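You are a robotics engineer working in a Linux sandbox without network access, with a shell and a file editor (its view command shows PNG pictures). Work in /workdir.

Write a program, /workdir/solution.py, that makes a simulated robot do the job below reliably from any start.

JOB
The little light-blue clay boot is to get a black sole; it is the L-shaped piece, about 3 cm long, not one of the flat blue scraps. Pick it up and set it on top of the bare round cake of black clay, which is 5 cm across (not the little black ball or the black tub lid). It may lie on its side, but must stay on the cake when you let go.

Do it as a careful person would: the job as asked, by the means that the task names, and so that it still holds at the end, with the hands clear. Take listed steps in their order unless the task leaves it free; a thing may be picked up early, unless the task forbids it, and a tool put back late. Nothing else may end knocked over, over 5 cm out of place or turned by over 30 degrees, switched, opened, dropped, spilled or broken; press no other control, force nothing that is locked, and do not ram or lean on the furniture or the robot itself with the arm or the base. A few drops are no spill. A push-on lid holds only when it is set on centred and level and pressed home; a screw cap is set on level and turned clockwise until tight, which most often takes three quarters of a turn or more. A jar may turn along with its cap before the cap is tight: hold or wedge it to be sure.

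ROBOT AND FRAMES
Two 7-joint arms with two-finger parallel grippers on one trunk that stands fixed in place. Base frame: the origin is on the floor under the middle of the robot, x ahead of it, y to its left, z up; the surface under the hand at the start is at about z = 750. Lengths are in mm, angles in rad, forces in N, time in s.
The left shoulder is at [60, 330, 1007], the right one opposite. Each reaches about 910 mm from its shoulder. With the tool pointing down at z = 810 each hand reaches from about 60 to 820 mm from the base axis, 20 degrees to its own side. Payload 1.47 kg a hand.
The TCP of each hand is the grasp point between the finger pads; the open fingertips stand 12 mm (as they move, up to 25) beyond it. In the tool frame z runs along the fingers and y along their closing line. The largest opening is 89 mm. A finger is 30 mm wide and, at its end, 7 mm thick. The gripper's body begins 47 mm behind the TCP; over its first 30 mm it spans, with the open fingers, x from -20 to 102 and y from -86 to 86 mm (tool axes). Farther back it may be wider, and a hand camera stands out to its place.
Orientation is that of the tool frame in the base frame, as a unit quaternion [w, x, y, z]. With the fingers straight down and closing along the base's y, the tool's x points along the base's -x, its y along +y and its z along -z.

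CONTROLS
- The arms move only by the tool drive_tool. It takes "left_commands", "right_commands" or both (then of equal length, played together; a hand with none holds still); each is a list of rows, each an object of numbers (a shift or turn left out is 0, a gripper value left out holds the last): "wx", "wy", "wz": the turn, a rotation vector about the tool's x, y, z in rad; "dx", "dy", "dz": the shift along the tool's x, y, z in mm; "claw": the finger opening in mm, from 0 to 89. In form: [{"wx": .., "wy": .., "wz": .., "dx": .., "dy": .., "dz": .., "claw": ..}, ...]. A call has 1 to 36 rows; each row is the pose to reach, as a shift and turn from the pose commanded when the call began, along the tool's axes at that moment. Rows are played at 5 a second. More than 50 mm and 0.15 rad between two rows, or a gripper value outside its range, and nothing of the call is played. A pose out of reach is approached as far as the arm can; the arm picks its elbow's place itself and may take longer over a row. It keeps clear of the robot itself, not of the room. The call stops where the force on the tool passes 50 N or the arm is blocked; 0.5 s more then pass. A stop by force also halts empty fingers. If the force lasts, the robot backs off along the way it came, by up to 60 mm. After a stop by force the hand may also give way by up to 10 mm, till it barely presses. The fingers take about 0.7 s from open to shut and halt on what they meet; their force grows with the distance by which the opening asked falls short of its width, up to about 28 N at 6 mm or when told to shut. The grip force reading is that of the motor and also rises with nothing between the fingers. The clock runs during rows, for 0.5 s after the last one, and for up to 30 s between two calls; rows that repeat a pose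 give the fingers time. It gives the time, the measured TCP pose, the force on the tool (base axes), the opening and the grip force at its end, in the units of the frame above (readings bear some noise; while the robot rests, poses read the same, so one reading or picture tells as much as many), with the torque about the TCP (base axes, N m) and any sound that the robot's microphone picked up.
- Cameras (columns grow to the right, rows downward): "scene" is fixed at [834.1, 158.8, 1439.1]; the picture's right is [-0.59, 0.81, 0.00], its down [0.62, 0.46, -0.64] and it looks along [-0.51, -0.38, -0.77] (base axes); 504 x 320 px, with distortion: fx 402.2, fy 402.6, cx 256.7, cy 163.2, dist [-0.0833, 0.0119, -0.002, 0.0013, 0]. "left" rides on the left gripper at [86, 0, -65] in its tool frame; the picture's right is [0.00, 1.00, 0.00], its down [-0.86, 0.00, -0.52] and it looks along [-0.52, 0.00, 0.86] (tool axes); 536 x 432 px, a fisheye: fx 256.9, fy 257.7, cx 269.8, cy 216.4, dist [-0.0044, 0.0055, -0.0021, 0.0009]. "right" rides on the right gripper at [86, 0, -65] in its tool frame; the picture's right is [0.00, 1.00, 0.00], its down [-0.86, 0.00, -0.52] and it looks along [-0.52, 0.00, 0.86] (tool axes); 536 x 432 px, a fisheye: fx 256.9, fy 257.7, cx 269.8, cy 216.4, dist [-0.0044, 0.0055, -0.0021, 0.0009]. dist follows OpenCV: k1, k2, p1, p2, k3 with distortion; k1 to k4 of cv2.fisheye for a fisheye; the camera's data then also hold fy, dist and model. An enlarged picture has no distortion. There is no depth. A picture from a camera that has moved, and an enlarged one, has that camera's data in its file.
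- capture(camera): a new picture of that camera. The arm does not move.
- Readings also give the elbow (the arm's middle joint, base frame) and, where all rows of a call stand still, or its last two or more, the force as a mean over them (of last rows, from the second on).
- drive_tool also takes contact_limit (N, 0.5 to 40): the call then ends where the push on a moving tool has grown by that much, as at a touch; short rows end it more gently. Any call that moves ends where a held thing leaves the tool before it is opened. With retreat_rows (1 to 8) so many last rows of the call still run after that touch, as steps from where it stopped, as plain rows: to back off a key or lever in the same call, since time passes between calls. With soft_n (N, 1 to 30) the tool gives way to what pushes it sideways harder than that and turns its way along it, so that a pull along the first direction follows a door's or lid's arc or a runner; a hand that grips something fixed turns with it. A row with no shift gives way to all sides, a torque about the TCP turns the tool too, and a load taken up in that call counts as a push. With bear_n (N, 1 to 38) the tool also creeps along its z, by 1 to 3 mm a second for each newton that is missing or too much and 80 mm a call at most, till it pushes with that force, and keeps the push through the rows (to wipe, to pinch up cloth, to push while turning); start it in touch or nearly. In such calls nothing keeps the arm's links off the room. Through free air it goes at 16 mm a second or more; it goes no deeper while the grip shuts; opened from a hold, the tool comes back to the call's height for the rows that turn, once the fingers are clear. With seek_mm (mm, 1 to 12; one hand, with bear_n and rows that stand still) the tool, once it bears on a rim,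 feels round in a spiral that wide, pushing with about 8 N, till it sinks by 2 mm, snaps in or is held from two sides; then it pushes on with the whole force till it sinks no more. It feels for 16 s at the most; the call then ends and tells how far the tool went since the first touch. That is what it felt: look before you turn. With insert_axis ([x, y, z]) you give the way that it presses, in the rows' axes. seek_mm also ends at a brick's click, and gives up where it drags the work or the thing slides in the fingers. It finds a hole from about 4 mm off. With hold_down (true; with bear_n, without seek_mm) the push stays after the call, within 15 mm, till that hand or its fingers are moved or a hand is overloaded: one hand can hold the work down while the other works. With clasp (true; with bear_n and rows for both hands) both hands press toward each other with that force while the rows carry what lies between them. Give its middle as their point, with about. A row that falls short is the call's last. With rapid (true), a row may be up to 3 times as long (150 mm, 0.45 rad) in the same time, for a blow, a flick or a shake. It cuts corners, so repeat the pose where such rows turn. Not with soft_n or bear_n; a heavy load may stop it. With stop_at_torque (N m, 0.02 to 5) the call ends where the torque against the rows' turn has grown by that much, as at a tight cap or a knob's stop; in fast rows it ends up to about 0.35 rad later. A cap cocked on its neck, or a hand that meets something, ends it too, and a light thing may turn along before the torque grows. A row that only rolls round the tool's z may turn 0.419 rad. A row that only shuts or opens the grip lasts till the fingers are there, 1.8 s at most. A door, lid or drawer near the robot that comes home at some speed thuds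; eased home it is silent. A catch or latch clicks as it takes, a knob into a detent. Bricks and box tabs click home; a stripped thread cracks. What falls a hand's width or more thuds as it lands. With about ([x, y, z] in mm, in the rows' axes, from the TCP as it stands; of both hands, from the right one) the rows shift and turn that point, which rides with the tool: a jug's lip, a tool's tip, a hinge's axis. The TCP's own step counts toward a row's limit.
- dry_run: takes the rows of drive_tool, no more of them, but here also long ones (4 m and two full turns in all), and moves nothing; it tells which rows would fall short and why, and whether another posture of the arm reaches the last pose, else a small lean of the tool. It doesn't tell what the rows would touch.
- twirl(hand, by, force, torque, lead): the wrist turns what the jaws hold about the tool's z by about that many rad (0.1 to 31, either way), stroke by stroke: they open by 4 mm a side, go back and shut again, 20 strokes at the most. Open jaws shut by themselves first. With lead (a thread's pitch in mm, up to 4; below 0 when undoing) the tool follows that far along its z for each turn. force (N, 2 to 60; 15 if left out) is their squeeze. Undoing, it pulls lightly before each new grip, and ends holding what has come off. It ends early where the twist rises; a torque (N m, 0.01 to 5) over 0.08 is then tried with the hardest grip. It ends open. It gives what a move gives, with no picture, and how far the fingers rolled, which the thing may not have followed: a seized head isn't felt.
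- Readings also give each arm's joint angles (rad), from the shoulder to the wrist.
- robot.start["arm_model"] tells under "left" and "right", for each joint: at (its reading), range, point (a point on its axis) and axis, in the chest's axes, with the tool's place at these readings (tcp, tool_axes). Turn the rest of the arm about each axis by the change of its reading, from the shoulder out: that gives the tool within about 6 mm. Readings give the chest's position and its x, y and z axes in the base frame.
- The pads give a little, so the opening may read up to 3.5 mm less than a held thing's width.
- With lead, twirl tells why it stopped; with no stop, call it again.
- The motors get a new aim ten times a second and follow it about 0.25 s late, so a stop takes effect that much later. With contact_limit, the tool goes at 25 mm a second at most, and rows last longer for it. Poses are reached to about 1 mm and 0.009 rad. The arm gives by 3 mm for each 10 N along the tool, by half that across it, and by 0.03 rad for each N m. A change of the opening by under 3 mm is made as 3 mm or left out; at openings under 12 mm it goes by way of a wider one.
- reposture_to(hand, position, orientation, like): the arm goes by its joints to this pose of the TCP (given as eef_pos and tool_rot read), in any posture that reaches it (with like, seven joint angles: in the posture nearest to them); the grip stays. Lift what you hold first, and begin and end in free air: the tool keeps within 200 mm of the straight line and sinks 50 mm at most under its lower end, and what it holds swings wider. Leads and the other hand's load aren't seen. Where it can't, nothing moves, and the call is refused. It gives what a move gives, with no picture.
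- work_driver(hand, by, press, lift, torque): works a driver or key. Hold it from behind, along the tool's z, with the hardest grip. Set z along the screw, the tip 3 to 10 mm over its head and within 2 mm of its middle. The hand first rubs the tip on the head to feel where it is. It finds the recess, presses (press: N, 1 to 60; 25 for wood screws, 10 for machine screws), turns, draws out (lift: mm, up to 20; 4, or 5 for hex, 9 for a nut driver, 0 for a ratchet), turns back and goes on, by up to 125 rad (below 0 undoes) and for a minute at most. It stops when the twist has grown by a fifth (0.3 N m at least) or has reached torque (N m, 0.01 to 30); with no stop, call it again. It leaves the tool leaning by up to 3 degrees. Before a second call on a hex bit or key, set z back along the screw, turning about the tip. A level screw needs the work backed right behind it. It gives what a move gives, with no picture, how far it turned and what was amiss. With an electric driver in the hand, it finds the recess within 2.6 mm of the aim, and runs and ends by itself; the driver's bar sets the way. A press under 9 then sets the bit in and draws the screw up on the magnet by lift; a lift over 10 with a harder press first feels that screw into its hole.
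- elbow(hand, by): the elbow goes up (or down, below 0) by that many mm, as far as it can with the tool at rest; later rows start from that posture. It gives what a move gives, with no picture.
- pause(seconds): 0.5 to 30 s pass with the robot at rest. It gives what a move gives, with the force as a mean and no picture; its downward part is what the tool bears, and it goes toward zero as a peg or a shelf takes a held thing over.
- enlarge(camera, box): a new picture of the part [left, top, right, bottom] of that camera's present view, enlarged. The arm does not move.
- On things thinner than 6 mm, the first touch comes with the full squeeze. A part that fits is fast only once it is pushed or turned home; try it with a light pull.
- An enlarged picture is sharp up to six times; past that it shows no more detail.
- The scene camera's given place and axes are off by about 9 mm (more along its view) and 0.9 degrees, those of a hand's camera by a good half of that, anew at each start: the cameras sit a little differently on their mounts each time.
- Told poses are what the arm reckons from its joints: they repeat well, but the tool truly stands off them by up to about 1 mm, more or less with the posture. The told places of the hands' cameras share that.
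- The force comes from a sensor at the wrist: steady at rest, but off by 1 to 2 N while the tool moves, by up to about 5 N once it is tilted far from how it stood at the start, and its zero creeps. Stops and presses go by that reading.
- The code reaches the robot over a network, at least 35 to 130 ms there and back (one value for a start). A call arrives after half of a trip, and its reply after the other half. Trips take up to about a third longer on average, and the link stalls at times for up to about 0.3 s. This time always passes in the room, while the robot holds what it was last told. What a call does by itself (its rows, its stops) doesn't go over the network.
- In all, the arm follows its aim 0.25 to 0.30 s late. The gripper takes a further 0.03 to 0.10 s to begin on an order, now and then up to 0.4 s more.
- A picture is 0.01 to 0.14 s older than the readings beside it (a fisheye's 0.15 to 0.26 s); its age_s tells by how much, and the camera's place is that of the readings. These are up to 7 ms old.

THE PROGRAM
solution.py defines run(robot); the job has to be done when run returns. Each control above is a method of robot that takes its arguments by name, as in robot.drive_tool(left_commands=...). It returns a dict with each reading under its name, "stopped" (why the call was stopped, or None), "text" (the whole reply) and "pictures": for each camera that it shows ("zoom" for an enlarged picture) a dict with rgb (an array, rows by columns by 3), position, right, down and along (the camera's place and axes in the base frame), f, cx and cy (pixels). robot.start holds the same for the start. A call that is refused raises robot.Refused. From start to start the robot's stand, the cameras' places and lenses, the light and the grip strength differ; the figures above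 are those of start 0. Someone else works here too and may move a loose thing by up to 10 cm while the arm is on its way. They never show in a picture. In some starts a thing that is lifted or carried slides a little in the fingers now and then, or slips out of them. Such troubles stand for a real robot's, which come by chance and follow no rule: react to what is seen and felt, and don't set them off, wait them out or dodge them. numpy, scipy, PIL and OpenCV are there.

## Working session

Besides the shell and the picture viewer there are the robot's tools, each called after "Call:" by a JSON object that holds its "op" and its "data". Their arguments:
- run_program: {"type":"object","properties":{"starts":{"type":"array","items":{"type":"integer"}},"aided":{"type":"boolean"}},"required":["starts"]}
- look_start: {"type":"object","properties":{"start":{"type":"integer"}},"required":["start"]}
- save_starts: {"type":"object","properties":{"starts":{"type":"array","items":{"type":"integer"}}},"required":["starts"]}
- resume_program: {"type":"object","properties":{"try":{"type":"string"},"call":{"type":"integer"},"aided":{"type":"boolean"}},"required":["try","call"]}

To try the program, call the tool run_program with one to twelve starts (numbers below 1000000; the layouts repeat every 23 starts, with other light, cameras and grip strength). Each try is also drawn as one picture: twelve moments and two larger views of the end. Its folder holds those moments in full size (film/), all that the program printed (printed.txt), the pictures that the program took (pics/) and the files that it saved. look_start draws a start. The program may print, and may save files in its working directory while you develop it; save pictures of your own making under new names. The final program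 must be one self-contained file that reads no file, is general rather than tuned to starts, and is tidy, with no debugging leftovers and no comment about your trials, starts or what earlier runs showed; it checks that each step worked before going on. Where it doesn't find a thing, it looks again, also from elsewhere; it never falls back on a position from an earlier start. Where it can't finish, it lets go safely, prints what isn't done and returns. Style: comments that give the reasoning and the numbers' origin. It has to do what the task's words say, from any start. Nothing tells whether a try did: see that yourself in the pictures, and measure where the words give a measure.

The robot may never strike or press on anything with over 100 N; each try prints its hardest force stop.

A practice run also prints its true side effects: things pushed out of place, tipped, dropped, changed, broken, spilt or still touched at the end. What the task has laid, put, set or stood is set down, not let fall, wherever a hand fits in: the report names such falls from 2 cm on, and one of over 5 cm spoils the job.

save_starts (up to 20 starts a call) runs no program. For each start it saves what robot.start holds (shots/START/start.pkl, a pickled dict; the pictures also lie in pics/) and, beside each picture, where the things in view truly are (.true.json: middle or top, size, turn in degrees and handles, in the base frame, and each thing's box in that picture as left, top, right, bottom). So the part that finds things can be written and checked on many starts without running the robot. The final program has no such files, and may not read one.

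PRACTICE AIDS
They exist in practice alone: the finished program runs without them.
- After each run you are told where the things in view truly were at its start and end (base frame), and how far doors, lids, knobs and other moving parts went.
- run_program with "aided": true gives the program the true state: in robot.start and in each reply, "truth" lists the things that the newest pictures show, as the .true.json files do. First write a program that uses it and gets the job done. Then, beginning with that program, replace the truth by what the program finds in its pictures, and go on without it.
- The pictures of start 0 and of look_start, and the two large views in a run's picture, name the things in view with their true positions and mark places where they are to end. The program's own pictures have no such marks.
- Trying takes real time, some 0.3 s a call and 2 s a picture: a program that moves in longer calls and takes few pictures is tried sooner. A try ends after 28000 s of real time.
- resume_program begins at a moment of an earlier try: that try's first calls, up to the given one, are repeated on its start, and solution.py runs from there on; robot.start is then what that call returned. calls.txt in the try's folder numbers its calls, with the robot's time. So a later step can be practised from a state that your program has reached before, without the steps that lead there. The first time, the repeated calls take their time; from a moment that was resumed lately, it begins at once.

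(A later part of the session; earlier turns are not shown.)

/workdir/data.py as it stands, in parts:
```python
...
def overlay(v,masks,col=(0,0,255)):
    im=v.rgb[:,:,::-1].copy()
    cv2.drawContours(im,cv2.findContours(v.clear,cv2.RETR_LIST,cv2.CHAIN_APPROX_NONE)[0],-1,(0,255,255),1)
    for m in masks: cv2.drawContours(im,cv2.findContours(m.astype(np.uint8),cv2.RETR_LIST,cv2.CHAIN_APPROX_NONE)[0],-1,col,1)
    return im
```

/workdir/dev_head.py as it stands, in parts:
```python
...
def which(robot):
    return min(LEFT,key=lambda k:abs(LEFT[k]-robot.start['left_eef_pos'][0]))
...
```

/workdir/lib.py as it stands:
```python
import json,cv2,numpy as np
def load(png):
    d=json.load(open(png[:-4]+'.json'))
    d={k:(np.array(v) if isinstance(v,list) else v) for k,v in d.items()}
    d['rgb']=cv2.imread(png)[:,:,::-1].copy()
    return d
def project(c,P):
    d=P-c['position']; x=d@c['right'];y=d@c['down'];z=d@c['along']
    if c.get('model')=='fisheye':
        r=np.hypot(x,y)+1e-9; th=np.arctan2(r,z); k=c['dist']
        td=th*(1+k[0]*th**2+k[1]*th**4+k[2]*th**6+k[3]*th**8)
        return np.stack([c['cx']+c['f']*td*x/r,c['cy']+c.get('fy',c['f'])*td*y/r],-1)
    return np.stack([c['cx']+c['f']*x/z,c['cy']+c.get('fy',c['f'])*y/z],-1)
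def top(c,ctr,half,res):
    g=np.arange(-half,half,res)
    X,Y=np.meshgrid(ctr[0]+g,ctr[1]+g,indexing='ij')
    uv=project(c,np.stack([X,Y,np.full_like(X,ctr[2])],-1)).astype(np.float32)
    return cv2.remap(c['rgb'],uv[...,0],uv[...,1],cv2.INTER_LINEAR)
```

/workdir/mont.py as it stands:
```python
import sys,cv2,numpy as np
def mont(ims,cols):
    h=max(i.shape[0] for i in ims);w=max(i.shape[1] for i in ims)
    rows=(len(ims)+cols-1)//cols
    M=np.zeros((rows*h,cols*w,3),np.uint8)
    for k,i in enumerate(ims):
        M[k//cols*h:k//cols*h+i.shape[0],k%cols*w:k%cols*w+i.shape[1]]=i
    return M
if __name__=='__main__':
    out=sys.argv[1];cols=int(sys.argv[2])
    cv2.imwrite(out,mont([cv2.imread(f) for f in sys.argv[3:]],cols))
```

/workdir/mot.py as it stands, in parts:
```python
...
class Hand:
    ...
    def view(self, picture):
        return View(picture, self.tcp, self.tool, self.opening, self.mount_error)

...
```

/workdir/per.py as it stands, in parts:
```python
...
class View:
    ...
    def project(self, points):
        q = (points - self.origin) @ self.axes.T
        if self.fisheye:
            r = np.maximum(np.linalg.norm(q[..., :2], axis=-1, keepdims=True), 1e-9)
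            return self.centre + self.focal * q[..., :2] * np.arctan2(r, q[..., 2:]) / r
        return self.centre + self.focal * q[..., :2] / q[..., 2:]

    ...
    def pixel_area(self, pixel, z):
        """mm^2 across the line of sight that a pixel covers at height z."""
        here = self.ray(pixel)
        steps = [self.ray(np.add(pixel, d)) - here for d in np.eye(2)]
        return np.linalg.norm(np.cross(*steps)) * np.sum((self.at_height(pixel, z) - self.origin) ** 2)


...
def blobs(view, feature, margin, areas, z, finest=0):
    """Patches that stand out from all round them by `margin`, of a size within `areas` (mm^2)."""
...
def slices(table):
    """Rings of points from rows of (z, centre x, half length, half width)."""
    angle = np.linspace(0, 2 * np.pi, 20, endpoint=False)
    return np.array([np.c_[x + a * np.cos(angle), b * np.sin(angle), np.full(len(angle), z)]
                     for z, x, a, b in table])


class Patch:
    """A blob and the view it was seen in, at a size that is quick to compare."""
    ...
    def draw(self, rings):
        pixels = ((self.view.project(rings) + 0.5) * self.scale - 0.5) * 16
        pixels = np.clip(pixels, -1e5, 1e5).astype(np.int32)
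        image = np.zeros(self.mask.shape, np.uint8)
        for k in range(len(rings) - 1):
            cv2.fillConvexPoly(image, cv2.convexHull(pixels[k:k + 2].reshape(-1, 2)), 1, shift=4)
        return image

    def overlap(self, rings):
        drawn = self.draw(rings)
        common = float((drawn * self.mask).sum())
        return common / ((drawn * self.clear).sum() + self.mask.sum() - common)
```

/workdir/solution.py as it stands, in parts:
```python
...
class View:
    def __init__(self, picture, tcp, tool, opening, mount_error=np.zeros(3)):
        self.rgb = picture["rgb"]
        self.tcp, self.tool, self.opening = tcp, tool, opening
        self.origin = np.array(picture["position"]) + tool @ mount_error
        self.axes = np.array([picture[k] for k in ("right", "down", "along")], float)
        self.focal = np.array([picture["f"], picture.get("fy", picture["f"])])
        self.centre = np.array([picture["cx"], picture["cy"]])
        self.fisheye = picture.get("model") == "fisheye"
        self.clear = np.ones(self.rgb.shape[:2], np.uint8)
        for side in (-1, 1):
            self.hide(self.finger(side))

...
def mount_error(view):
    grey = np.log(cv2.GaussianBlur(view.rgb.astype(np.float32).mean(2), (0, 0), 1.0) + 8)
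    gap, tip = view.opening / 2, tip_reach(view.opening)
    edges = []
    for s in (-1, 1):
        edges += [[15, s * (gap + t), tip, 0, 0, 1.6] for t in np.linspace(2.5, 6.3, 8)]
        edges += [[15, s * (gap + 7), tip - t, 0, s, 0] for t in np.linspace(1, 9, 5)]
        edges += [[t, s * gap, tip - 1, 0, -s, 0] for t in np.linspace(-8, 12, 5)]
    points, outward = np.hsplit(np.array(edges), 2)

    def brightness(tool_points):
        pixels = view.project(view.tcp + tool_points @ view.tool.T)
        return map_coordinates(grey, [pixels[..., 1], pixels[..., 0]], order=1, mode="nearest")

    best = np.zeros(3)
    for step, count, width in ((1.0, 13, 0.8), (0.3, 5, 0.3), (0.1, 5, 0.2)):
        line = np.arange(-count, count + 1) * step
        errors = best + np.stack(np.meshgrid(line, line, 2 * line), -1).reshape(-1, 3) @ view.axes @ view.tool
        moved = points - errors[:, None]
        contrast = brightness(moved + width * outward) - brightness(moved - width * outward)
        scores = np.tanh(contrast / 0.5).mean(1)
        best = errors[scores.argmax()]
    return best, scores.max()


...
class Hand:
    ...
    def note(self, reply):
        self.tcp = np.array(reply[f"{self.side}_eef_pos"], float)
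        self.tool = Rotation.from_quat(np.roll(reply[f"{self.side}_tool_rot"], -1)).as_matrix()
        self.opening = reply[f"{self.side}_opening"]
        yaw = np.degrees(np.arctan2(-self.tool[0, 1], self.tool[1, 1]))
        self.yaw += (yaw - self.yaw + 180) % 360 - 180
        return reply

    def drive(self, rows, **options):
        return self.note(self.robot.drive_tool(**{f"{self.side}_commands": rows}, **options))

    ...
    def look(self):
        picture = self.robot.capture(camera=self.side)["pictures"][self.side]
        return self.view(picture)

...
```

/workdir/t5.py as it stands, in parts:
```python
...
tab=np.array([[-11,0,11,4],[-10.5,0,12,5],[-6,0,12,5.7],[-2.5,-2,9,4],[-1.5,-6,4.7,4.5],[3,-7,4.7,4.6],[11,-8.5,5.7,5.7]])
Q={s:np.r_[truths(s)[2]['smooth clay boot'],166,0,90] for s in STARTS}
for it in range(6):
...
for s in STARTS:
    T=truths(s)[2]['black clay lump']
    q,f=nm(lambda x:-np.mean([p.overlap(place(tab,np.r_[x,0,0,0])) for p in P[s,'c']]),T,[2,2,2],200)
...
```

```bash
cd /workdir && cat > t6.py <<'E'
from data import *
from scipy.optimize import least_squares
np.set_printoptions(suppress=True,precision=1,linewidth=160)
def views(f):
    out=[]
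    for d in pickle.load(open(f,'rb')):
        v=View.__new__(View); v.__dict__=d; out.append(v)
    return out
def place(tab,q): return slices(tab)@Rotation.from_euler('ZYX',q[3:6],degrees=True).as_matrix().T+q[:3]
def nm(f,x,steps,n):
    x=np.array(x,float)
    r=minimize(f,x,method='Nelder-Mead',options=dict(initial_simplex=np.vstack([x,x+np.diag(steps)]),maxfev=n,xatol=.02,fatol=1e-4,adaptive=True)); return r.x,r.fun
if __name__=='__main__':
    P={};B={}
    for s in (2,3):
        B[s]=pickle.load(open(f'runs/010_start{s}/b.pkl','rb')); P[s]=[]
        for v in views(f'runs/010_start{s}/V.pkl'):
            b=blobs(v,blueness,0.07,(150,800),783)
            b=sorted(b,key=lambda m:np.linalg.norm(m[1]-v.project(B[s])))
            if b: P[s].append(Patch(v,b[0][0]))
        print(len(P[s]))
    tab=np.array([[-11.5,0,11,4],[-10.5,0,12,5],[-8,0,12.5,5.4],[-5,0,11,4.7],[-3,-3,7.5,4],[-1,-6,4.7,4.3],[4,-7,4.7,4.6],[11.5,-8.5,5.7,5.7]])
    Q={s:np.r_[B[s]+[0,3,0],160,0,90] for s in P}
    for it in range(10):
        for s in P: Q[s],f=nm(lambda x:-np.mean([p.overlap(place(tab,x)) for p in P[s]]),Q[s],[1,1,1,3,3,3],300)
        f=lambda x:-np.mean([p.overlap(place(x.reshape(-1,4),Q[s])) for s in P for p in P[s]])
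        x=tab.ravel().copy();b=f(x)
        for st in(.5,.2):
            for i in range(len(x)):
                if i%4==0 and 0<i<len(x)-4: continue
                for d in(st,-st):
                    while True:
                        y=x.copy();y[i]+=d;c=f(y)
                        if c<b-3e-5:x,b=y,c
                        else:break
        tab=x.reshape(-1,4)
    print(b,'\n',tab)
    ims=[]
    for s in P:
        print(s,Q[s][:3]-B[s],Q[s][3:],np.array([100*p.overlap(place(tab,Q[s])) for p in P[s]]))
        r=place(tab,Q[s]).reshape(-1,3);print(r.min(0),r.max(0))
    for p in P[2]:
        d=cv2.resize(p.draw(place(tab,Q[2]))*255,(536,536))>127
        ims.append(cv2.resize(overlay(p.view,[d]),(380,380),interpolation=cv2.INTER_AREA))
    cv2.imwrite('v/a.png',mont(ims,4))
E
time python3 t6.py
```

```text
11
11
-0.8321825 
 [[-11.2   3.1   8.    4.3]
 [-10.5   0.3  12.    5.2]
 [ -8.    1.   12.8   7.6]
 [ -5.   -0.5  10.5   4.5]
 [ -3.   -5.2   5.9   3. ]
 [ -1.   -6.3   5.    5.5]
 [  4.   -7.7   5.2   4.1]
 [ 11.5  -8.3   5.5   5.2]]
2 [ 0.1  5.3 -3.4] [160.    1.2  93.2] [76.  91.2 92.1 91.  87.3 89.7 88.  88.7 83.5 87.  83.8]
[ 647.4 -197.5  772.5] [ 680.  -173.8  787.6]
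3 [ 1.7  4.8 -1.6] [160.2  -2.6  88.3] [84.4 94.5 91.4 92.7 88.9 88.8 64.6 70.7 64.6 67.  65. ]
[ 649.  -148.1  773.6] [ 681.6 -124.4  788.8]
real	0m19.101s
user	0m19.392s
sys	0m0.160s
```

View /workdir/v/a.png

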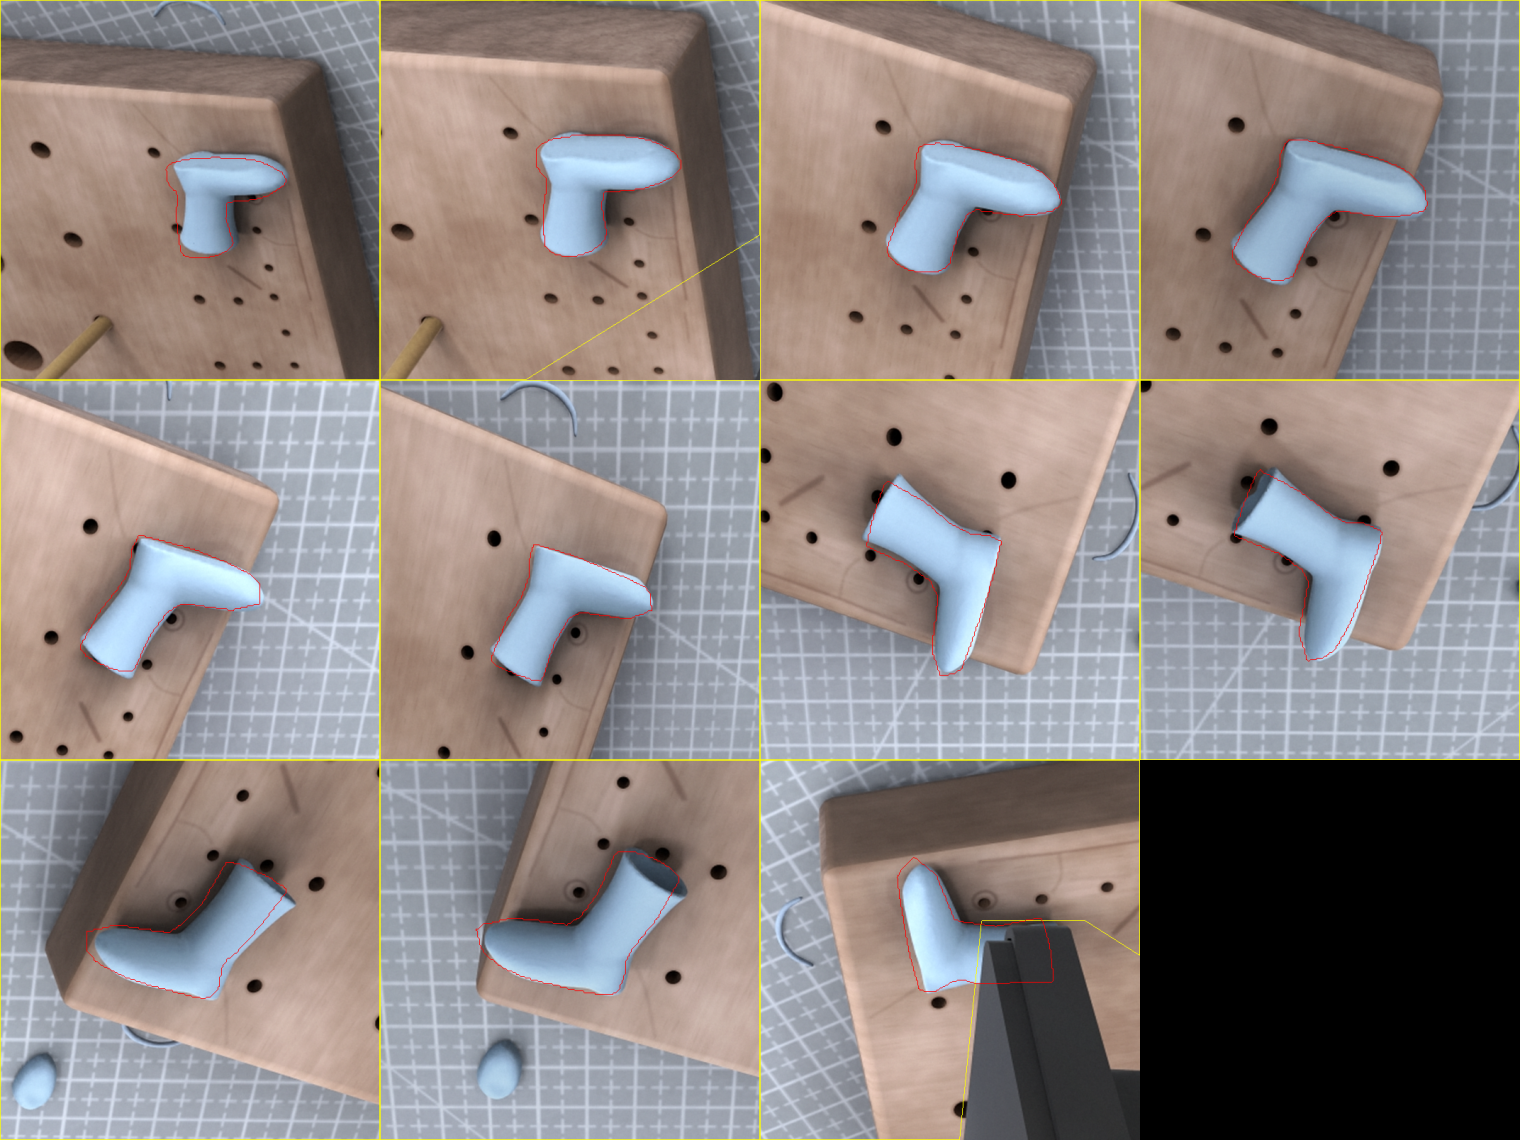

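```bash
cd /workdir && cat > t7.py <<'E'
from t6 import *
import copy
P={};B={}
for s in (2,3):
    B[s]=pickle.load(open(f'runs/010_start{s}/b.pkl','rb')); P[s]=[]
    for v in views(f'runs/010_start{s}/V.pkl')[:10]:
        b=sorted(blobs(v,blueness,0.07,(150,800),783),key=lambda m:np.linalg.norm(m[1]-v.project(B[s])))
        p=Patch(v,b[0][0]); p.o=v.origin.copy(); p.ax=v.axes.copy(); P[s].append(p)
tab=np.array([[-11.5,-1,10.5,4],[-10.5,0,12,5],[-8,0.5,12.5,5.2],[-5,-.5,10.5,4.7],[-3,-4.5,6.5,4.3],[-1,-6,4.7,4.3],[4,-7,4.7,4.6],[11.5,-8.5,5.7,5.7]])
Q={s:np.r_[B[s][:2]+[1,3],783.5,160,0,90] for s in P}
def setcam(s,c):
    for p in P[s]:
        T=p.view.tool; dR=T@Rotation.from_rotvec(c[3:6],degrees=True).as_matrix()@T.T
        p.view.origin=p.o+T@c[:3]; p.view.axes=p.ax@dR.T
C={s:np.zeros(6) for s in P}
# camera error from centroids first
for it in range(6):
    for s in P:
        def res(x):
            setcam(s,x[:6]); q=Q[s].copy(); q[:2]=x[6:8]; r=[]
            for p,off in zip(P[s],offs):
                r+=list((p.view.project(q[:3])+off-p.centre)*np.sqrt(p.view.pixel_area(p.centre,783)))
            return np.r_[r,x[:3]*.1,x[3:6]*.4]
        offs=[]
        for p in P[s]:
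            d=p.draw(place(tab,Q[s])); offs.append((np.argwhere(d).mean(0)[::-1]+.5)/p.scale-.5-p.view.project(Q[s][:3]))
        r=least_squares(res,np.r_[C[s],Q[s][:2]]); C[s]=r.x[:6];Q[s][:2]=r.x[6:]; rr=res(r.x)
        if it==5: print(s,'cam',C[s].round(2),'rms',rr[:-6].std())
        for p,e in zip(P[s],rr[:-6].reshape(-1,2)): p.view.origin=p.view.origin+e@p.view.axes[:2]
        a,f=nm(lambda x:-np.mean([p.overlap(place(tab,np.r_[Q[s][:3],x])) for p in P[s]]),Q[s][3:],[3,3,3],100); Q[s][3:]=a
    f=lambda x:-np.mean([p.overlap(place(x.reshape(-1,4),Q[s])) for s in P for p in P[s]])
    x=tab.ravel().copy();b=f(x)
    for st in(.5,.2):
        for i in range(len(x)):
            if i%4==0 and 0<i<len(x)-4: continue
            for d in(st,-st):
                while True:
                    y=x.copy();y[i]+=d;c=f(y)
                    if c<b-1e-4:x,b=y,c
                    else:break
    tab=x.reshape(-1,4)
print(b,'\n',tab)
for s in P:
    print(s,Q[s][:3]-B[s],Q[s][3:],np.array([100*p.overlap(place(tab,Q[s])) for p in P[s]]))
    r=place(tab,Q[s]).reshape(-1,3);print(r.min(0),r.max(0))
ims=[]
for p in P[3][2:]:
    d=cv2.resize(p.draw(place(tab,Q[3]))*255,(536,536))>127
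    ims.append(cv2.resize(overlay(p.view,[d])[100:440,100:440],(340,340),interpolation=cv2.INTER_AREA))
cv2.imwrite('v/a.png',mont(ims,4))
E
time python3 t7.py
```

```text
2 cam [ 0.4  1.1 -2.5  0.6 -0.2 -0.1] rms 0.1427013912872596
3 cam [ 0.1  0.5 -1.5 -0.4 -0.2  0.1] rms 0.12892829989486948
-0.93921864 
 [[-11.5   4.1   6.5   4.6]
 [-10.5   0.   12.    5. ]
 [ -8.    0.3  12.5   7.9]
 [ -5.   -2.3   9.1   4.2]
 [ -3.   -6.3   5.1   3.3]
 [ -1.   -6.5   4.7   5.8]
 [  4.   -7.9   5.    4.2]
 [ 11.2  -8.9   5.7   6.1]]
2 [0.  6.  0.5] [158.4  -2.9  90.3] [94.2 94.6 95.6 94.9 92.2 92.4 92.6 93.6 94.  94. ]
[ 648.  -197.2  775.7] [ 680.7 -173.8  791.4]
3 [-0.   5.2  0.5] [158.5  -3.9  89.7] [95.2 94.9 95.6 94.4 93.4 92.5 92.7 94.  93.4 94.5]
[ 648.  -147.9  775.6] [ 680.6 -124.5  791.4]
real	0m6.438s
user	0m6.685s
sys	0m0.184s
```

View /workdir/v/a.png

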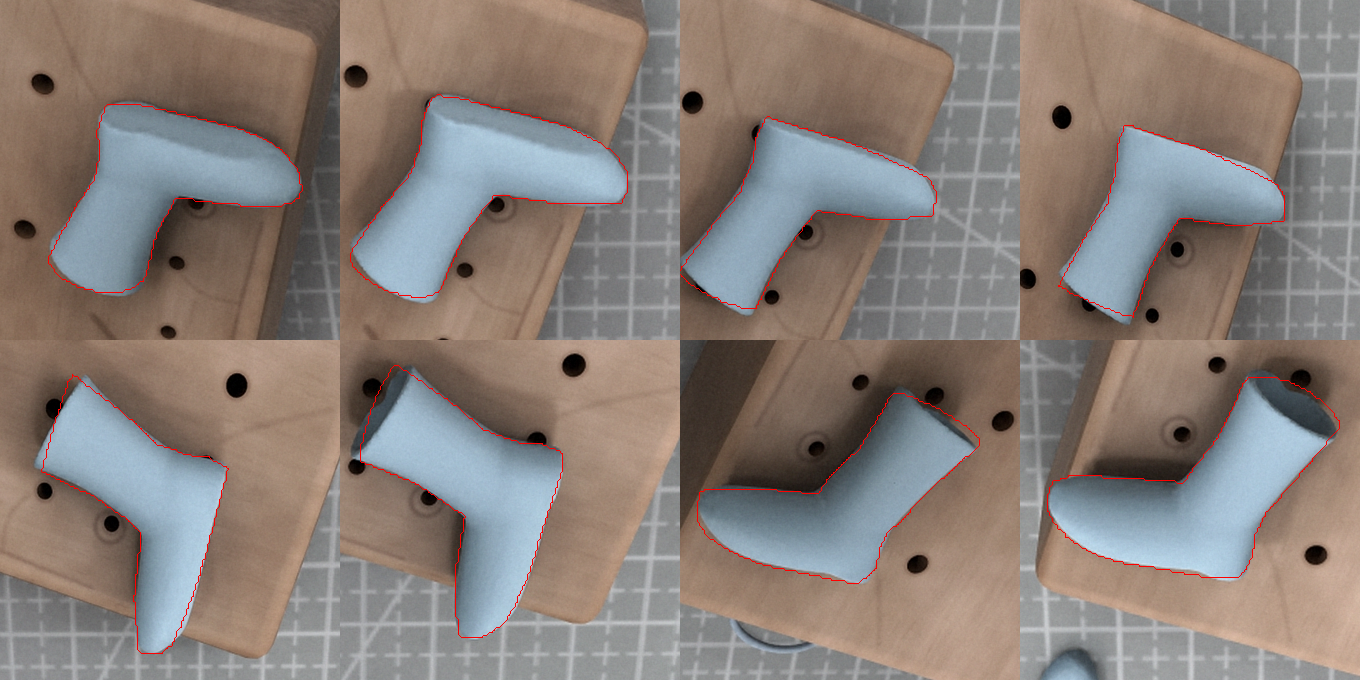

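```bash
cd /workdir
cat > main.py <<'E'
"""Set the little blue clay boot on the cake of black clay, with the right hand.

Both things are found by laying simple solid models over their outlines in the hand
camera's pictures. The clay is too soft to show in the grip force, so every step is
checked by sight; heights are felt with a light touch.

Lengths are in mm and angles in degrees.
"""
from dataclasses import dataclass
from typing import Callable

import cv2
import numpy as np
from scipy.ndimage import map_coordinates
from scipy.optimize import minimize
from scipy.spatial.transform import Rotation

UP = np.array([0.0, 0.0, 1.0])
BENCH = 750.0
LOOK_HEIGHT = BENCH + 200
HIGH_REACH = 550.0
STATIONS = [(-170, 76), (-40, 76), (-300, 76), (-170, 140)]
STEREO_BASE = 90.0
OPEN = 40.0
SQUEEZE = 2.3
LIFT = 12.0
TRIES = 6
GRIP_TURN = 0.0
GRIP_AT = -4.0


class Setback(Exception):
    """A step did not work; the message says which."""


def tip_reach(opening):
    return float(np.interp(opening, [12, 24, 34, 44, 70, 89], [25.9, 25.8, 24.4, 23.8, 20.4, 12]))


def fingers_down(yaw):
    return Rotation.from_euler("z", yaw, degrees=True).as_matrix() @ np.diag([-1.0, 1.0, -1.0])


class View:
    def __init__(self, picture, hand, hidden=()):
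        self.rgb = picture["rgb"]
        self.origin = np.array(picture["position"]) + hand.tool @ hand.mount_error
        self.axes = np.array([picture[k] for k in ("right", "down", "along")], float)
        self.focal = np.array([picture["f"], picture.get("fy", picture["f"])])
        self.centre = np.array([picture["cx"], picture["cy"]])
        self.fisheye = picture.get("model") == "fisheye"
        self.clear = np.ones(self.rgb.shape[:2], np.uint8)
        for body in [*hand.fingers(), *hidden]:
            pixels = np.clip(self.project(body.reshape(-1, 3)), -1e4, 1e4).astype(np.int32)
            cv2.fillConvexPoly(self.clear, cv2.convexHull(pixels), 0)

    def project(self, points):
        q = (points - self.origin) @ self.axes.T
        if self.fisheye:
            r = np.maximum(np.linalg.norm(q[..., :2], axis=-1, keepdims=True), 1e-9)
            return self.centre + self.focal * q[..., :2] * np.arctan2(r, q[..., 2:]) / r
        return self.centre + self.focal * q[..., :2] / q[..., 2:]

    def ray(self, pixel):
        q = (np.asarray(pixel) - self.centre) / self.focal
        r = max(np.linalg.norm(q), 1e-9)
        angle = r if self.fisheye else np.arctan(r)
        return np.r_[q / r * np.sin(angle), np.cos(angle)] @ self.axes

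    def at_height(self, pixel, z):
        ray = self.ray(pixel)
        return self.origin + ray * (z - self.origin[2]) / min(ray[2], -1e-3)

    def pixel_size(self, pixel, z):
        here = self.ray(pixel)
        right, down = (self.ray(pixel + step) - here for step in np.eye(2))
        distance = np.linalg.norm(self.at_height(pixel, z) - self.origin)
        return distance * np.sqrt(np.linalg.norm(np.cross(right, down)))

    def sample(self, image, points):
        pixels = self.project(points)
        return map_coordinates(image, [pixels[..., 1], pixels[..., 0]], order=1, mode="nearest")


class Patch:
    def __init__(self, view, mask):
        self.view, self.mask = view, mask.astype(np.float32)
        self.centre = np.argwhere(mask).mean(0)[::-1]
        self.scale = min(2.0, np.sqrt(4000 / mask.sum()))
        self.small, self.clear = (
            cv2.resize(image, None, fx=self.scale, fy=self.scale, interpolation=cv2.INTER_AREA)
            for image in (self.mask, view.clear.astype(np.float32)))
        self.area = self.small.sum()

    def overlap(self, rings):
        pixels = (self.view.project(rings) + 0.5) * self.scale - 0.5
        pixels = np.clip(pixels * 16, -1e5, 1e5).astype(np.int32)
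        drawn = np.zeros(self.small.shape, np.uint8)
        for k in range(len(rings) - 1):
            cv2.fillConvexPoly(drawn, cv2.convexHull(pixels[k:k + 2].reshape(-1, 2)), 1, shift=4)
        count = cv2.countNonZero(drawn)
        common, seen = (cv2.mean(image, drawn)[0] * count for image in (self.small, self.clear))
        return common / (seen + self.area - common)


def blueness(rgb):
    return np.log((rgb[..., 2] + 8) / (rgb[..., 0] + 8))


def smooth_darkness(rgb):
    light = np.log(rgb.mean(2) + 8)
    return -light - 3 * cv2.morphologyEx(light, cv2.MORPH_GRADIENT, np.ones((3, 3), np.uint8))


def stack(*slices):
    angle = np.linspace(0, 2 * np.pi, 20, endpoint=False)
    return np.array([np.c_[x + a * np.cos(angle), b * np.sin(angle), np.full(len(angle), z)]
                     for z, x, a, b in slices])


@dataclass
class Kind:
    name: str
    rings: np.ndarray
    attitudes: list
    colour: Callable
    contrast: float
    narrowest: float
    areas: tuple
    radius: float


BOOT = Kind(
    "boot",
    stack((-11.5, -0.6, 11.0, 4.6), (-9.0, 0.3, 12.5, 5.4), (-7.0, 0.2, 11.8, 5.2), (-3.5, -5.2, 6.2, 4.5),
          (-1.0, -6.5, 4.7, 4.6), (4.0, -7.8, 4.9, 4.8), (11.3, -8.9, 5.8, 5.8)),
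    [(yaw, 0, roll) for yaw in range(0, 360, 15) for roll in (90, -90, 0)],
    blueness, contrast=0.07, narrowest=1, areas=(130, 750), radius=35)
TOE, HEEL = np.array([12.8, 0, -8.5]), np.array([-12.0, 0, -9.5])
CAKE = Kind(
    "cake",
    stack((-11, 0, 19, 19), (-7, 0, 24, 24), (0, 0, 25, 25), (6, 0, 22, 22), (11, 0, 12, 12)),
    [(0, 0, 0)],
    smooth_darkness, contrast=0.16, narrowest=6, areas=(600, 3000), radius=52)


class Thing:
    def __init__(self, kind, pose, patches=()):
        self.kind, self.pose, self.patches = kind, np.array(pose, float), patches
        self.centre = self.pose[:3]
        self.axes = Rotation.from_euler("ZYX", self.pose[3:], degrees=True).as_matrix()
        self.rings = self.point(kind.rings)
        self.bottom, self.top = self.rings[..., 2].min(), self.rings[..., 2].max()
        self.match = np.mean([patch.overlap(self.rings) for patch in patches]) if patches else 0.0

    def point(self, own):
        return self.centre + own @ self.axes.T


def patches_of(kind, view, z):
    values = kind.colour(cv2.GaussianBlur(view.rgb.astype(np.float32), (0, 0), 0.7 if view.fisheye else 1.5))
    width = int(kind.narrowest / view.pixel_size(np.array(values.shape[::-1]) / 2, z)) | 1
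    values = cv2.morphologyEx(values, cv2.MORPH_OPEN, cv2.getStructuringElement(cv2.MORPH_ELLIPSE, (width, width)))
    shown = values[view.clear > 0]
    if not shown.size:
        return []
    levels = np.arange(shown.max(), np.percentile(shown, 20) - kind.contrast, -kind.contrast / 2)
    layers = [cv2.connectedComponentsWithStats((values > level) * view.clear)[1:] for level in levels]
    found = []
    for (inner, boxes, _), (middle, sizes, centres), (outer, outer_sizes, _) in zip(layers, layers[1:], layers[2:]):
        for i in np.flatnonzero(boxes[1:, 4] >= 40) + 1:
            left, top, width, _, count = boxes[i]
            seed = top, left + np.argmax(inner[top, left:left + width] == i)
            growth, j = outer_sizes[outer[seed], 4] / count, middle[seed]
            if growth < 1.5 and sizes[j, 4] < shown.size / 2:
                if kind.areas[0] < sizes[j, 4] * view.pixel_size(centres[j], z) ** 2 < kind.areas[1]:
                    found.append((growth, middle == j))
    masks = []
    for _, mask in sorted(found, key=lambda entry: entry[0]):
        if not any((mask & other).any() for other in masks):
            masks.append(mask)
    return [Patch(view, mask) for mask in masks]


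def crossing(patches):
    across = [np.eye(3) - np.outer(ray, ray) for ray in (p.view.ray(p.centre) for p in patches)]
    return np.linalg.solve(sum(across), sum(a @ p.view.origin for a, p in zip(across, patches)))


def refine(thing, patches, free):
    steps = np.diag([2.0, 2, 2, 8, 8, 8])[free]

    def cost(amounts):
        moved = Thing(thing.kind, thing.pose + amounts @ steps, patches)
        return -moved.match + 2e-5 * np.sum((moved.pose - thing.pose)[4:] ** 2)

    simplex = np.vstack([np.zeros(len(free)), np.eye(len(free))])
    result = minimize(cost, simplex[0], method="Nelder-Mead",
                      options={"initial_simplex": simplex, "maxfev": 70 * len(free), "xatol": 0.03, "fatol": 1e-3})
    return Thing(thing.kind, thing.pose + result.x @ steps, patches)


def best(things):
    return max(things, key=lambda thing: thing.match, default=None)


def fit(kind, patches, z=None):
    middle = crossing(patches) if z is None else patches[0].view.at_height(patches[0].centre, z)
    guesses = []
    for attitude in kind.attitudes:
        offset = Thing(kind, [0, 0, 0, *attitude]).rings.mean((0, 1))
        guesses.append(Thing(kind, [*(middle - offset), *attitude], patches))
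    guesses.sort(key=lambda thing: -thing.match)
    free = [0, 1] + [2] * (z is None) + [3, 4, 5] * (len(guesses) > 1)
    return best(refine(guess, patches, free) for guess in guesses[:3])


class Hand:
    def __init__(self, robot, side):
        self.robot, self.side = robot, side
        self.yaw = 0.0
        self.mount_error = np.zeros(3)
        self.note(robot.start)
        self.camera = robot.start["pictures"][side]
        self.mount = {key: self.tool.T @ self.camera[key] for key in ("right", "down", "along")}
        self.mount["position"] = self.tool.T @ (self.camera["position"] - self.tcp)

    def note(self, reply):
        self.tcp = np.array(reply[f"{self.side}_eef_pos"], float)
        self.tool = Rotation.from_quat(np.roll(reply[f"{self.side}_tool_rot"], -1)).as_matrix()
        self.opening = reply[f"{self.side}_opening"]
        yaw = np.degrees(np.arctan2(-self.tool[0, 1], self.tool[1, 1]))
        self.yaw += (yaw - self.yaw + 180) % 360 - 180
        return reply

    @property
    def tips(self):
        return self.tcp[2] - tip_reach(self.opening)

    def fingers(self):
        gap, tip = self.opening / 2, tip_reach(self.opening)
        corners = np.array([[x, gap + y, tip - back]
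                            for back, half, thick in ((0, 16, 8.5), (25, 18, 20), (65, 22, 50))
                            for x in (-half, half) for y in (-0.5, thick)])
        return [self.tcp + (corners * [1, side, 1]) @ self.tool.T for side in (-1, 1)]

    def drive(self, rows, **options):
        return self.note(self.robot.drive_tool(**{f"{self.side}_commands": rows}, **options))

    def row(self, pose):
        shift = self.tool.T @ (pose[:3] - self.tcp)
        turn = Rotation.from_matrix(self.tool.T @ fingers_down(pose[3])).as_rotvec()
        return dict(zip(("dx", "dy", "dz", "wx", "wy", "wz"), np.r_[shift, turn].tolist()))

    def move(self, position, yaw=None, step=30.0, **options):
        start, goal = np.r_[self.tcp, self.yaw], np.r_[position, self.yaw if yaw is None else yaw]
        count = int(max(np.linalg.norm((goal - start)[:3]) / step, abs(goal - start)[3] / 7.5)) + 1
        path = np.linspace(start, goal, count + 1)[1:]
        for first in range(0, count, 22):
            rows = [self.row(pose) for pose in path[first:first + 22]]
            if self.drive(rows + rows[-1:] * 2, **options)["stopped"]:
                return False
        return np.abs(np.r_[self.tcp, self.yaw] - goal).max() < 3

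    def go(self, position, yaw=None, **options):
        if not self.move(position, yaw, **options):
            raise Setback(f"the {self.side} hand did not get to {np.round(position)}")

    def grip(self, opening):
        self.drive([{"claw": float(opening)}] * 4)

    def look(self, hidden=()):
        return View(self.robot.capture(camera=self.side)["pictures"][self.side], self, hidden)

    def zoom(self, point, radius, hidden=()):
        camera = {**self.camera, **{key: self.tool @ value for key, value in self.mount.items()}}
        camera["position"] = camera["position"] + self.tcp
        wide = View(camera, self)
        centre = wide.project(point)
        limit = np.array(wide.clear.shape[::-1])
        half = np.clip(radius / wide.pixel_size(centre, point[2]), 20, 150)
        centre = np.clip(centre, half, limit - half)
        box = [int(v) for v in (*(centre - half), *(centre + half))]
        return View(self.robot.enlarge(camera=self.side, box=box)["pictures"]["zoom"], self, hidden)


def calibrate(hand):
    gap, tip = hand.opening / 2, tip_reach(hand.opening) - 2
    view = hand.zoom(hand.tcp + hand.tool @ [10, 0, tip - 3], 38)
    light = np.log(cv2.GaussianBlur(view.rgb.astype(np.float32).mean(2), (0, 0), 1.0) + 8)
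    edges = []
    for s in (-1, 1):
        edges += [[15, s * (gap + t), tip, 0, 0, 1.6] for t in np.linspace(2.5, 6.3, 8)]
        edges += [[15, s * (gap + 7), tip - t, 0, s, 0] for t in np.linspace(1, 9, 5)]
        edges += [[t, s * gap, tip - 1, 0, -s, 0] for t in np.linspace(-8, 12, 5)]
    points, outward = (part @ hand.tool.T for part in np.hsplit(np.array(edges), 2))
    error = np.zeros(3)
    for step, count, width in ((1.0, 13, 0.8), (0.3, 5, 0.3), (0.1, 5, 0.2)):
        line = np.arange(-count, count + 1) * step
        errors = error + np.stack(np.meshgrid(line, line, 2 * line), -1).reshape(-1, 3) @ view.axes
        seen = hand.tcp + points - errors[:, None]
        contrast = view.sample(light, seen + width * outward) - view.sample(light, seen - width * outward)
        scores = np.tanh(contrast / 0.5).mean(1)
        error = errors[scores.argmax()]
    trace("calib", hand.tool.T @ error, scores.max())
    if scores.max() < 0.4:
        return False
    hand.mount_error = hand.mount_error + hand.tool.T @ error
    return True


def get_ready(robot):
    left, hand = Hand(robot, "left"), Hand(robot, "right")
    left.go([400, 260, max(left.tcp[2], BENCH + 300)])
    y, yaw = STATIONS[0]
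    hand.note(robot.reposture_to(
        hand="right", position=[HIGH_REACH - STEREO_BASE, y, LOOK_HEIGHT],
        orientation=np.roll(Rotation.from_matrix(fingers_down(yaw)).as_quat(), 1).tolist(),
        like=[0.26, 0.1, 0, 1.9, 0, 1.1, 2.2]))
    hand.grip(OPEN)
    for y, yaw in STATIONS:
        hand.go([HIGH_REACH - STEREO_BASE, y, LOOK_HEIGHT], yaw)
        if calibrate(hand):
            return hand
    raise Setback("the hand camera does not show the fingertips clearly")


def look_at(hand, kind, point, hidden=()):
    view = hand.zoom(point, kind.radius, hidden)
    return best(fit(kind, [patch], point[2]) for patch in patches_of(kind, view, point[2]))


def spot(hand, kind, z, hidden=()):
    rough = [fit(kind, [patch], z) for patch in patches_of(kind, hand.look(hidden), z)]
    found = []
    for guess in sorted(rough, key=lambda thing: -thing.match)[:3]:
        if guess.match > 0.55 and not any(thing.match > 0.87 for thing in found):
            found += filter(None, [look_at(hand, kind, guess.centre, hidden)])
    trace("spot", kind.name, [round(t.match, 2) for t in rough], [round(t.match, 2) for t in found])
    return best(found)


def locate(hand, kind, hidden=()):
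    z = BENCH + 20
    found = []
    for y, yaw in STATIONS:
        first_x, second_x = sorted([HIGH_REACH - STEREO_BASE, HIGH_REACH], key=lambda x: abs(x - hand.tcp[0]))
        hand.go([first_x, y, LOOK_HEIGHT], yaw)
        guess = spot(hand, kind, z, hidden)
        if guess is None:
            continue
        hand.go([second_x, y, LOOK_HEIGHT], yaw)
        view = hand.zoom(guess.centre, kind.radius + 10, hidden)
        thing = best(fit(kind, [guess.patches[0], patch]) for patch in patches_of(kind, view, z))
        trace("stereo", thing)
        if thing and thing.match > 0.75 and BENCH - 5 < thing.bottom < BENCH + 40:
            found.append(thing)
            if thing.match > 0.85:
                break
    if not found:
        raise Setback(f"the {kind.name} was not found")
    return best(found)


def rests_on(boot, cake):
    return np.linalg.norm((boot.rings.mean((0, 1)) - cake.centre)[:2]) < 16 and abs(boot.bottom - cake.top) < 9


def edge_beyond(patch, point, way, sideways):
    along = np.arange(-6, 6, 0.1)
    probes = point + np.linspace(-1.5, 1.5, 5)[:, None, None] * sideways + along[:, None] * way
    inside = (patch.view.sample(patch.mask, probes) > 0.5).any(0)
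    return point + way * along[inside].max(initial=-6)


def pick(hand, boot):
    def grasp(boot):
        way = boot.axes @ Rotation.from_euler("y", GRIP_TURN, degrees=True).apply([1, 0, 0])
        yaw = (np.degrees(np.arctan2(way[1], way[0])) - 90 - 30) % 180 + 30
        return boot.point(np.array([0, 0, GRIP_AT])), yaw

    point, yaw = grasp(boot)
    hover = boot.top + 18 + tip_reach(OPEN)
    hand.go(hand.tcp, yaw)
    hand.go([min(point[0], HIGH_REACH), point[1], hover + 25])
    hand.go([*point[:2], hover], contact_limit=5)
    near = look_at(hand, BOOT, boot.centre)
    trace("hover", near)
    if near is None or near.match < 0.7 or np.linalg.norm(near.centre - boot.centre) > 8:
        raise Setback("the boot was no longer where it had been seen")
    point, yaw = grasp(near)
    hand.go([*point[:2], hover], yaw)
    floor = near.bottom + tip_reach(hand.opening)
    touched = not hand.move([*point[:2], floor - 6], step=1.5, contact_limit=2)
    trace("touch", touched, hand.tips, near.bottom)
    if hand.tips > near.bottom + 6:
        raise Setback("a finger landed on something beside the boot")
    support = hand.tips if touched else near.bottom
    hand.go([*point[:2], support + tip_reach(OPEN) + 2])

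    near = look_at(hand, BOOT, np.r_[near.centre[:2], support + near.centre[2] - near.bottom])
    trace("straddle", near)
    if near is None or near.match < 0.7 or np.linalg.norm((grasp(near)[0] - hand.tcp)[:2]) > 7:
        raise Setback("the boot was not between the fingers")
    way = hand.tool[:, 1] * np.sign(hand.tool[:, 1] @ near.axes[:, 0])
    toe = edge_beyond(near.patches[0], near.point(TOE), way, near.axes[:, 2])
    heel = edge_beyond(near.patches[0], near.point(HEEL), -way, near.axes[:, 2])
    length = (toe - heel) @ way
    trace("length", length, ((toe + heel) / 2 - hand.tcp) @ way, hand.yaw)
    hand.grip(length - SQUEEZE)
    hand.go(hand.tcp + LIFT * UP, step=3)
    lifted = near.rings + LIFT * UP
    seen = patches_of(BOOT, hand.zoom(near.centre + LIFT * UP, BOOT.radius), near.centre[2] + LIFT)
    trace("lift", hand.opening, [(round(p.overlap(lifted), 2), round(p.overlap(near.rings), 2)) for p in seen])
    if not any(patch.overlap(lifted) > max(0.3, patch.overlap(near.rings)) for patch in seen):
        raise Setback("the boot did not come up with the fingers")
    return (lifted - hand.tcp) @ hand.tool


def place(hand, held, cake):
    def boot():
        return hand.tcp + held @ hand.tool.T

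    def over(cake):
        return np.r_[(hand.tcp + cake.centre - boot().mean((0, 1)))[:2], hand.tcp[2]]

    hand.go(hand.tcp + UP * max(0, cake.top + LIFT - hand.tips), step=3)
    for _ in range(4):
        hand.go(over(cake), step=12, contact_limit=5)
        middle = boot().mean((0, 1))
        seen = patches_of(BOOT, hand.zoom(middle, BOOT.radius), middle[2])
        trace("carried", [round(p.overlap(boot()), 2) for p in seen])
        if not any(patch.overlap(boot()) > 0.25 for patch in seen):
            raise Setback("the boot slipped out of the fingers")
        near = look_at(hand, CAKE, cake.centre, [np.vstack(hand.fingers()), boot()])
        trace("cake", near)
        if near is None or near.match < 0.75:
            raise Setback("the cake was no longer where it had been seen")
        cake = near
        if np.linalg.norm(over(cake) - hand.tcp) < 4:
            break
    hand.go(over(cake))
    touched = not hand.move(hand.tcp + UP * (cake.top - 8 - hand.tips), step=1, contact_limit=1)
    trace("set", touched, hand.tips, cake.top)


def withdraw(hand):
    hand.grip(OPEN)
    hand.move(hand.tcp + 30 * UP, step=6)
    hand.move([min(hand.tcp[0], HIGH_REACH), hand.tcp[1], hand.tcp[2] + 25])


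def run(robot):
    hand = get_ready(robot)
    for attempt in range(TRIES):
        boot = locate(hand, BOOT)
        cake = locate(hand, CAKE, [boot.rings])
        if rests_on(boot, cake):
            print("Done: the boot lies on the cake.")
            return
        try:
            place(hand, pick(hand, boot), cake)
        except Setback as setback:
            print(f"Trying again: {setback}.")
        withdraw(hand)
E
cat > hooks.py <<'E'


# ---- dev only ----
import pickle, sys
_LOG = open('log.txt', 'w')
_T = {}
def _fmt(a):
    if isinstance(a, Thing):
        t = _T.get('smooth clay boot' if a.kind is BOOT else 'black clay lump')
        return f"{a.kind.name} {a.pose.round(1).tolist()} m={a.match:.3f} bot={a.bottom:.1f}" + (f" err={(a.centre - t).round(1).tolist()}" if t is not None else "")
    if isinstance(a, np.ndarray): return str(a.round(1).tolist())
    if isinstance(a, (float, np.floating)): return f"{a:.2f}"
    return str(a).replace('np.float64', '').replace('np.float32', '')
def trace(*a):
    print(*map(_fmt, a), file=_LOG, flush=True)
_run = run
class _Spy:
    def __init__(s, r): s.r = r; s.start = r.start; s.Refused = r.Refused; s.see(r.start)
    def see(s, rep):
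        for t in rep.get('truth', []):
            if t['name'] in ('smooth clay boot', 'black clay lump'):
                c = np.array(t['centre'])
                if t['name'] not in _T or np.abs(c - _T[t['name']]).max() > 0.5: trace('   TRUTH', t['name'], c, t['top_z'])
                _T[t['name']] = c
    def __getattr__(s, n):
        def f(**k):
            rep = getattr(s.r, n)(**k); s.see(rep)
            if rep.get('stopped'): trace('   stop', rep['stopped'][:60], rep['clock'])
            return rep
        return f
def run(robot):
    exec(_DEV, globals(), dict(robot=robot))
    _run(_Spy(robot))
E
cat > build.sh <<'E'
#!/bin/bash
# usage: build.sh [devfile]
cat main.py hooks.py > solution.py
python3 - "$1" <<'P'
import sys
code=open(sys.argv[1]).read() if sys.argv[1] else ''
open('solution.py','a').write('_DEV = '+repr(code)+'\n')
P
E
chmod +x build.sh; ./build.sh; python3 -c "import ast;ast.parse(open('solution.py').read())"
```

```text
(no output)
```

Call:
{"op": "run_program", "data": {"starts": [16,17], "aided": true}}

```text
start 16: the program ran to its end; ended at 105 s after 77 calls; force stops 0; side effects: none; picture: runs/011_start16/film.png
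truly, at the start (base frame, mm): smooth clay boot middle [663.0, -239.0, 783.0]; black clay lump middle [530.0, -210.0, 764.0]; lamp head middle [702.0, -440.0, 1115.0], turned to 15.0 degrees (shut 0.0, open 30.0); blue clay ball middle [515.0, -15.0, 769.0]; pink clay ball middle [580.0, 45.0, 768.0]; tablet next key middle [607.0, -618.0, 852.0], slid to -0.0 (shut 0.0, open 1.0); tablet back key middle [595.0, -606.0, 827.0], slid to -0.0 (shut 0.0, open 1.0); black clay ball middle [588.0, -25.0, 765.0]; white work tile middle [545.0, 10.0, 753.0], turned -88.0 degrees; clear clay roller middle [545.0, 113.0, 762.0], turned -89.0 degrees; blue clay tub lid middle [695.0, -15.0, 792.0], turned -98.0 degrees; tablet power key middle [577.0, -587.0, 787.0], slid to -0.0 (shut 0.0, open 1.0); white clay tub lid middle [700.0, 90.0, 792.0], turned -90.0 degrees; bead bowl middle [490.0, -640.0, 767.0], turned -90.0 degrees; white tablet middle [658.0, -544.0, 818.0], turned -136.0 degrees; tablet holder middle [661.0, -547.0, 817.0], turned to 0.1 degrees (shut 0.0, open -45.0)
truly, at the end (base frame, mm): smooth clay boot middle [530.0, -213.0, 780.0]; black clay lump middle [530.0, -209.0, 764.0]; pink clay bead middle [720.0, -207.0, 837.0], turned -108.0 degrees; beige clay bead middle [735.0, -162.0, 837.0], turned -108.0 degrees; pointed clay offcut middle [535.0, -279.0, 755.0]; pink bead stick middle [721.0, -207.0, 796.0], turned -108.0 degrees; black clay ball middle [588.0, -25.0, 765.0]; beige bead stick middle [736.0, -161.0, 796.0], turned -108.0 degrees; blue clay ball middle [515.0, -15.0, 769.0]; oval clay offcut middle [648.0, -286.0, 755.0]; wooden drying board middle [717.0, -194.0, 765.0], turned -108.0 degrees; blue clay tub lid middle [695.0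, -15.0, 792.0], turned -98.0 degrees; clay trimming middle [505.0, -344.0, 754.0], turned -90.0 degrees; white work tile middle [545.0, 10.0, 753.0], turned -88.0 degrees; clay trimming middle [624.0, -342.0, 754.0], turned -90.0 degrees; clay trimming middle [502.0, -355.0, 753.0], turned -90.0 degrees
truly, parts that move: lamp head turns from 0 (shut) to 30 (open) degrees: 15 at the start, 15 to 15 on the way, 15 at the end; tablet next key slides from 0 (shut) to 1 (open) mm: -0 at the start, -0 to -0 on the way, -0 at the end; tablet back key slides from 0 (shut) to 1 (open) mm: -0 at the start, -0 to -0 on the way, -0 at the end; tablet power key slides from 0 (shut) to 1 (open) mm: -0 at the start, -0 to -0 on the way, -0 at the end; tablet holder turns from 0 (shut) to -45 (open) degrees: 0.1 at the start, 0.1 to 0.1 on the way, 0.1 at the end
Trying again: the boot did not come up with the fingers.
Done: the boot lies on the cake.

start 17: the program ran to its end; ended at 64 s after 48 calls; force stops 0; side effects: none; picture: runs/011_start17/film.png
truly, at the start (base frame, mm): smooth clay boot middle [663.0, -189.0, 783.0]; black clay lump middle [530.0, -160.0, 764.0]; blue clay ball middle [515.0, 35.0, 769.0]; pink clay ball middle [580.0, 95.0, 768.0]; white work tile middle [545.0, 60.0, 753.0], turned -88.0 degrees; clear clay roller middle [545.0, 163.0, 762.0], turned -89.0 degrees; black clay ball middle [588.0, 25.0, 765.0]; blue clay tub lid middle [695.0, 35.0, 792.0], turned -98.0 degrees; tablet back key middle [595.0, -556.0, 827.0], slid to -0.0 (shut 0.0, open 1.0); white clay tub lid middle [700.0, 140.0, 792.0], turned -90.0 degrees; lamp head middle [702.0, -390.0, 1115.0], turned to 15.0 degrees (shut 0.0, open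 30.0); clear rolling paddle middle [515.0, 245.0, 767.0], turned -94.0 degrees; tablet power key middle [577.0, -537.0, 787.0], slid to -0.0 (shut 0.0, open 1.0); blue clay tub middle [695.0, 35.0, 772.0], turned -98.0 degrees; white clay tub middle [700.0, 140.0, 772.0], turned -90.0 degrees; green modelling tool middle [533.0, -328.0, 756.0], turned 37.0 degrees
truly, at the end (base frame, mm): smooth clay boot middle [526.0, -160.0, 780.0]; black clay lump middle [531.0, -156.0, 764.0]; pointed clay offcut middle [535.0, -229.0, 755.0]; pink clay bead middle [720.0, -157.0, 837.0], turned -108.0 degrees; beige clay bead middle [735.0, -112.0, 837.0], turned -108.0 degrees; oval clay offcut middle [648.0, -236.0, 755.0]; pink bead stick middle [721.0, -157.0, 796.0], turned -108.0 degrees; clay trimming middle [505.0, -294.0, 754.0], turned -90.0 degrees; clay trimming middle [624.0, -292.0, 754.0], turned -90.0 degrees; grey craft mat middle [615.0, -299.0, 751.0], turned -90.0 degrees; clay trimming middle [600.0, -309.0, 753.0], turned -90.0 degrees; beige bead stick middle [736.0, -111.0, 796.0], turned -108.0 degrees; wooden drying board middle [718.0, -144.0, 765.0], turned -108.0 degrees; green modelling tool middle [533.0, -328.0, 756.0], turned 37.0 degrees; big clay offcut middle [602.0, -327.0, 755.0]; black clay ball middle [588.0, 25.0, 765.0]
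truly, parts that move: tablet back key slides from 0 (shut) to 1 (open) mm: -0 at the start, -0 to -0 on the way, -0 at the end; lamp head turns from 0 (shut) to 30 (open) degrees: 15 at the start, 15 to 15 on the way, 15 at the end; tablet power key slides from 0 (shut) to 1 (open) mm: -0 at the start, -0 to -0 on the way, -0 at the end; tablet holder turns from 0 (shut) to -45 (open) degrees: 0.1 at the start, 0.1 to 0.1 on the way, 0.1 at the end; tablet case stand turns from 0 (shut) to -40 (open) degrees: 0 at the start, 0 to 0 on the way, 0 at the end
Done: the boot lies on the cake.
```

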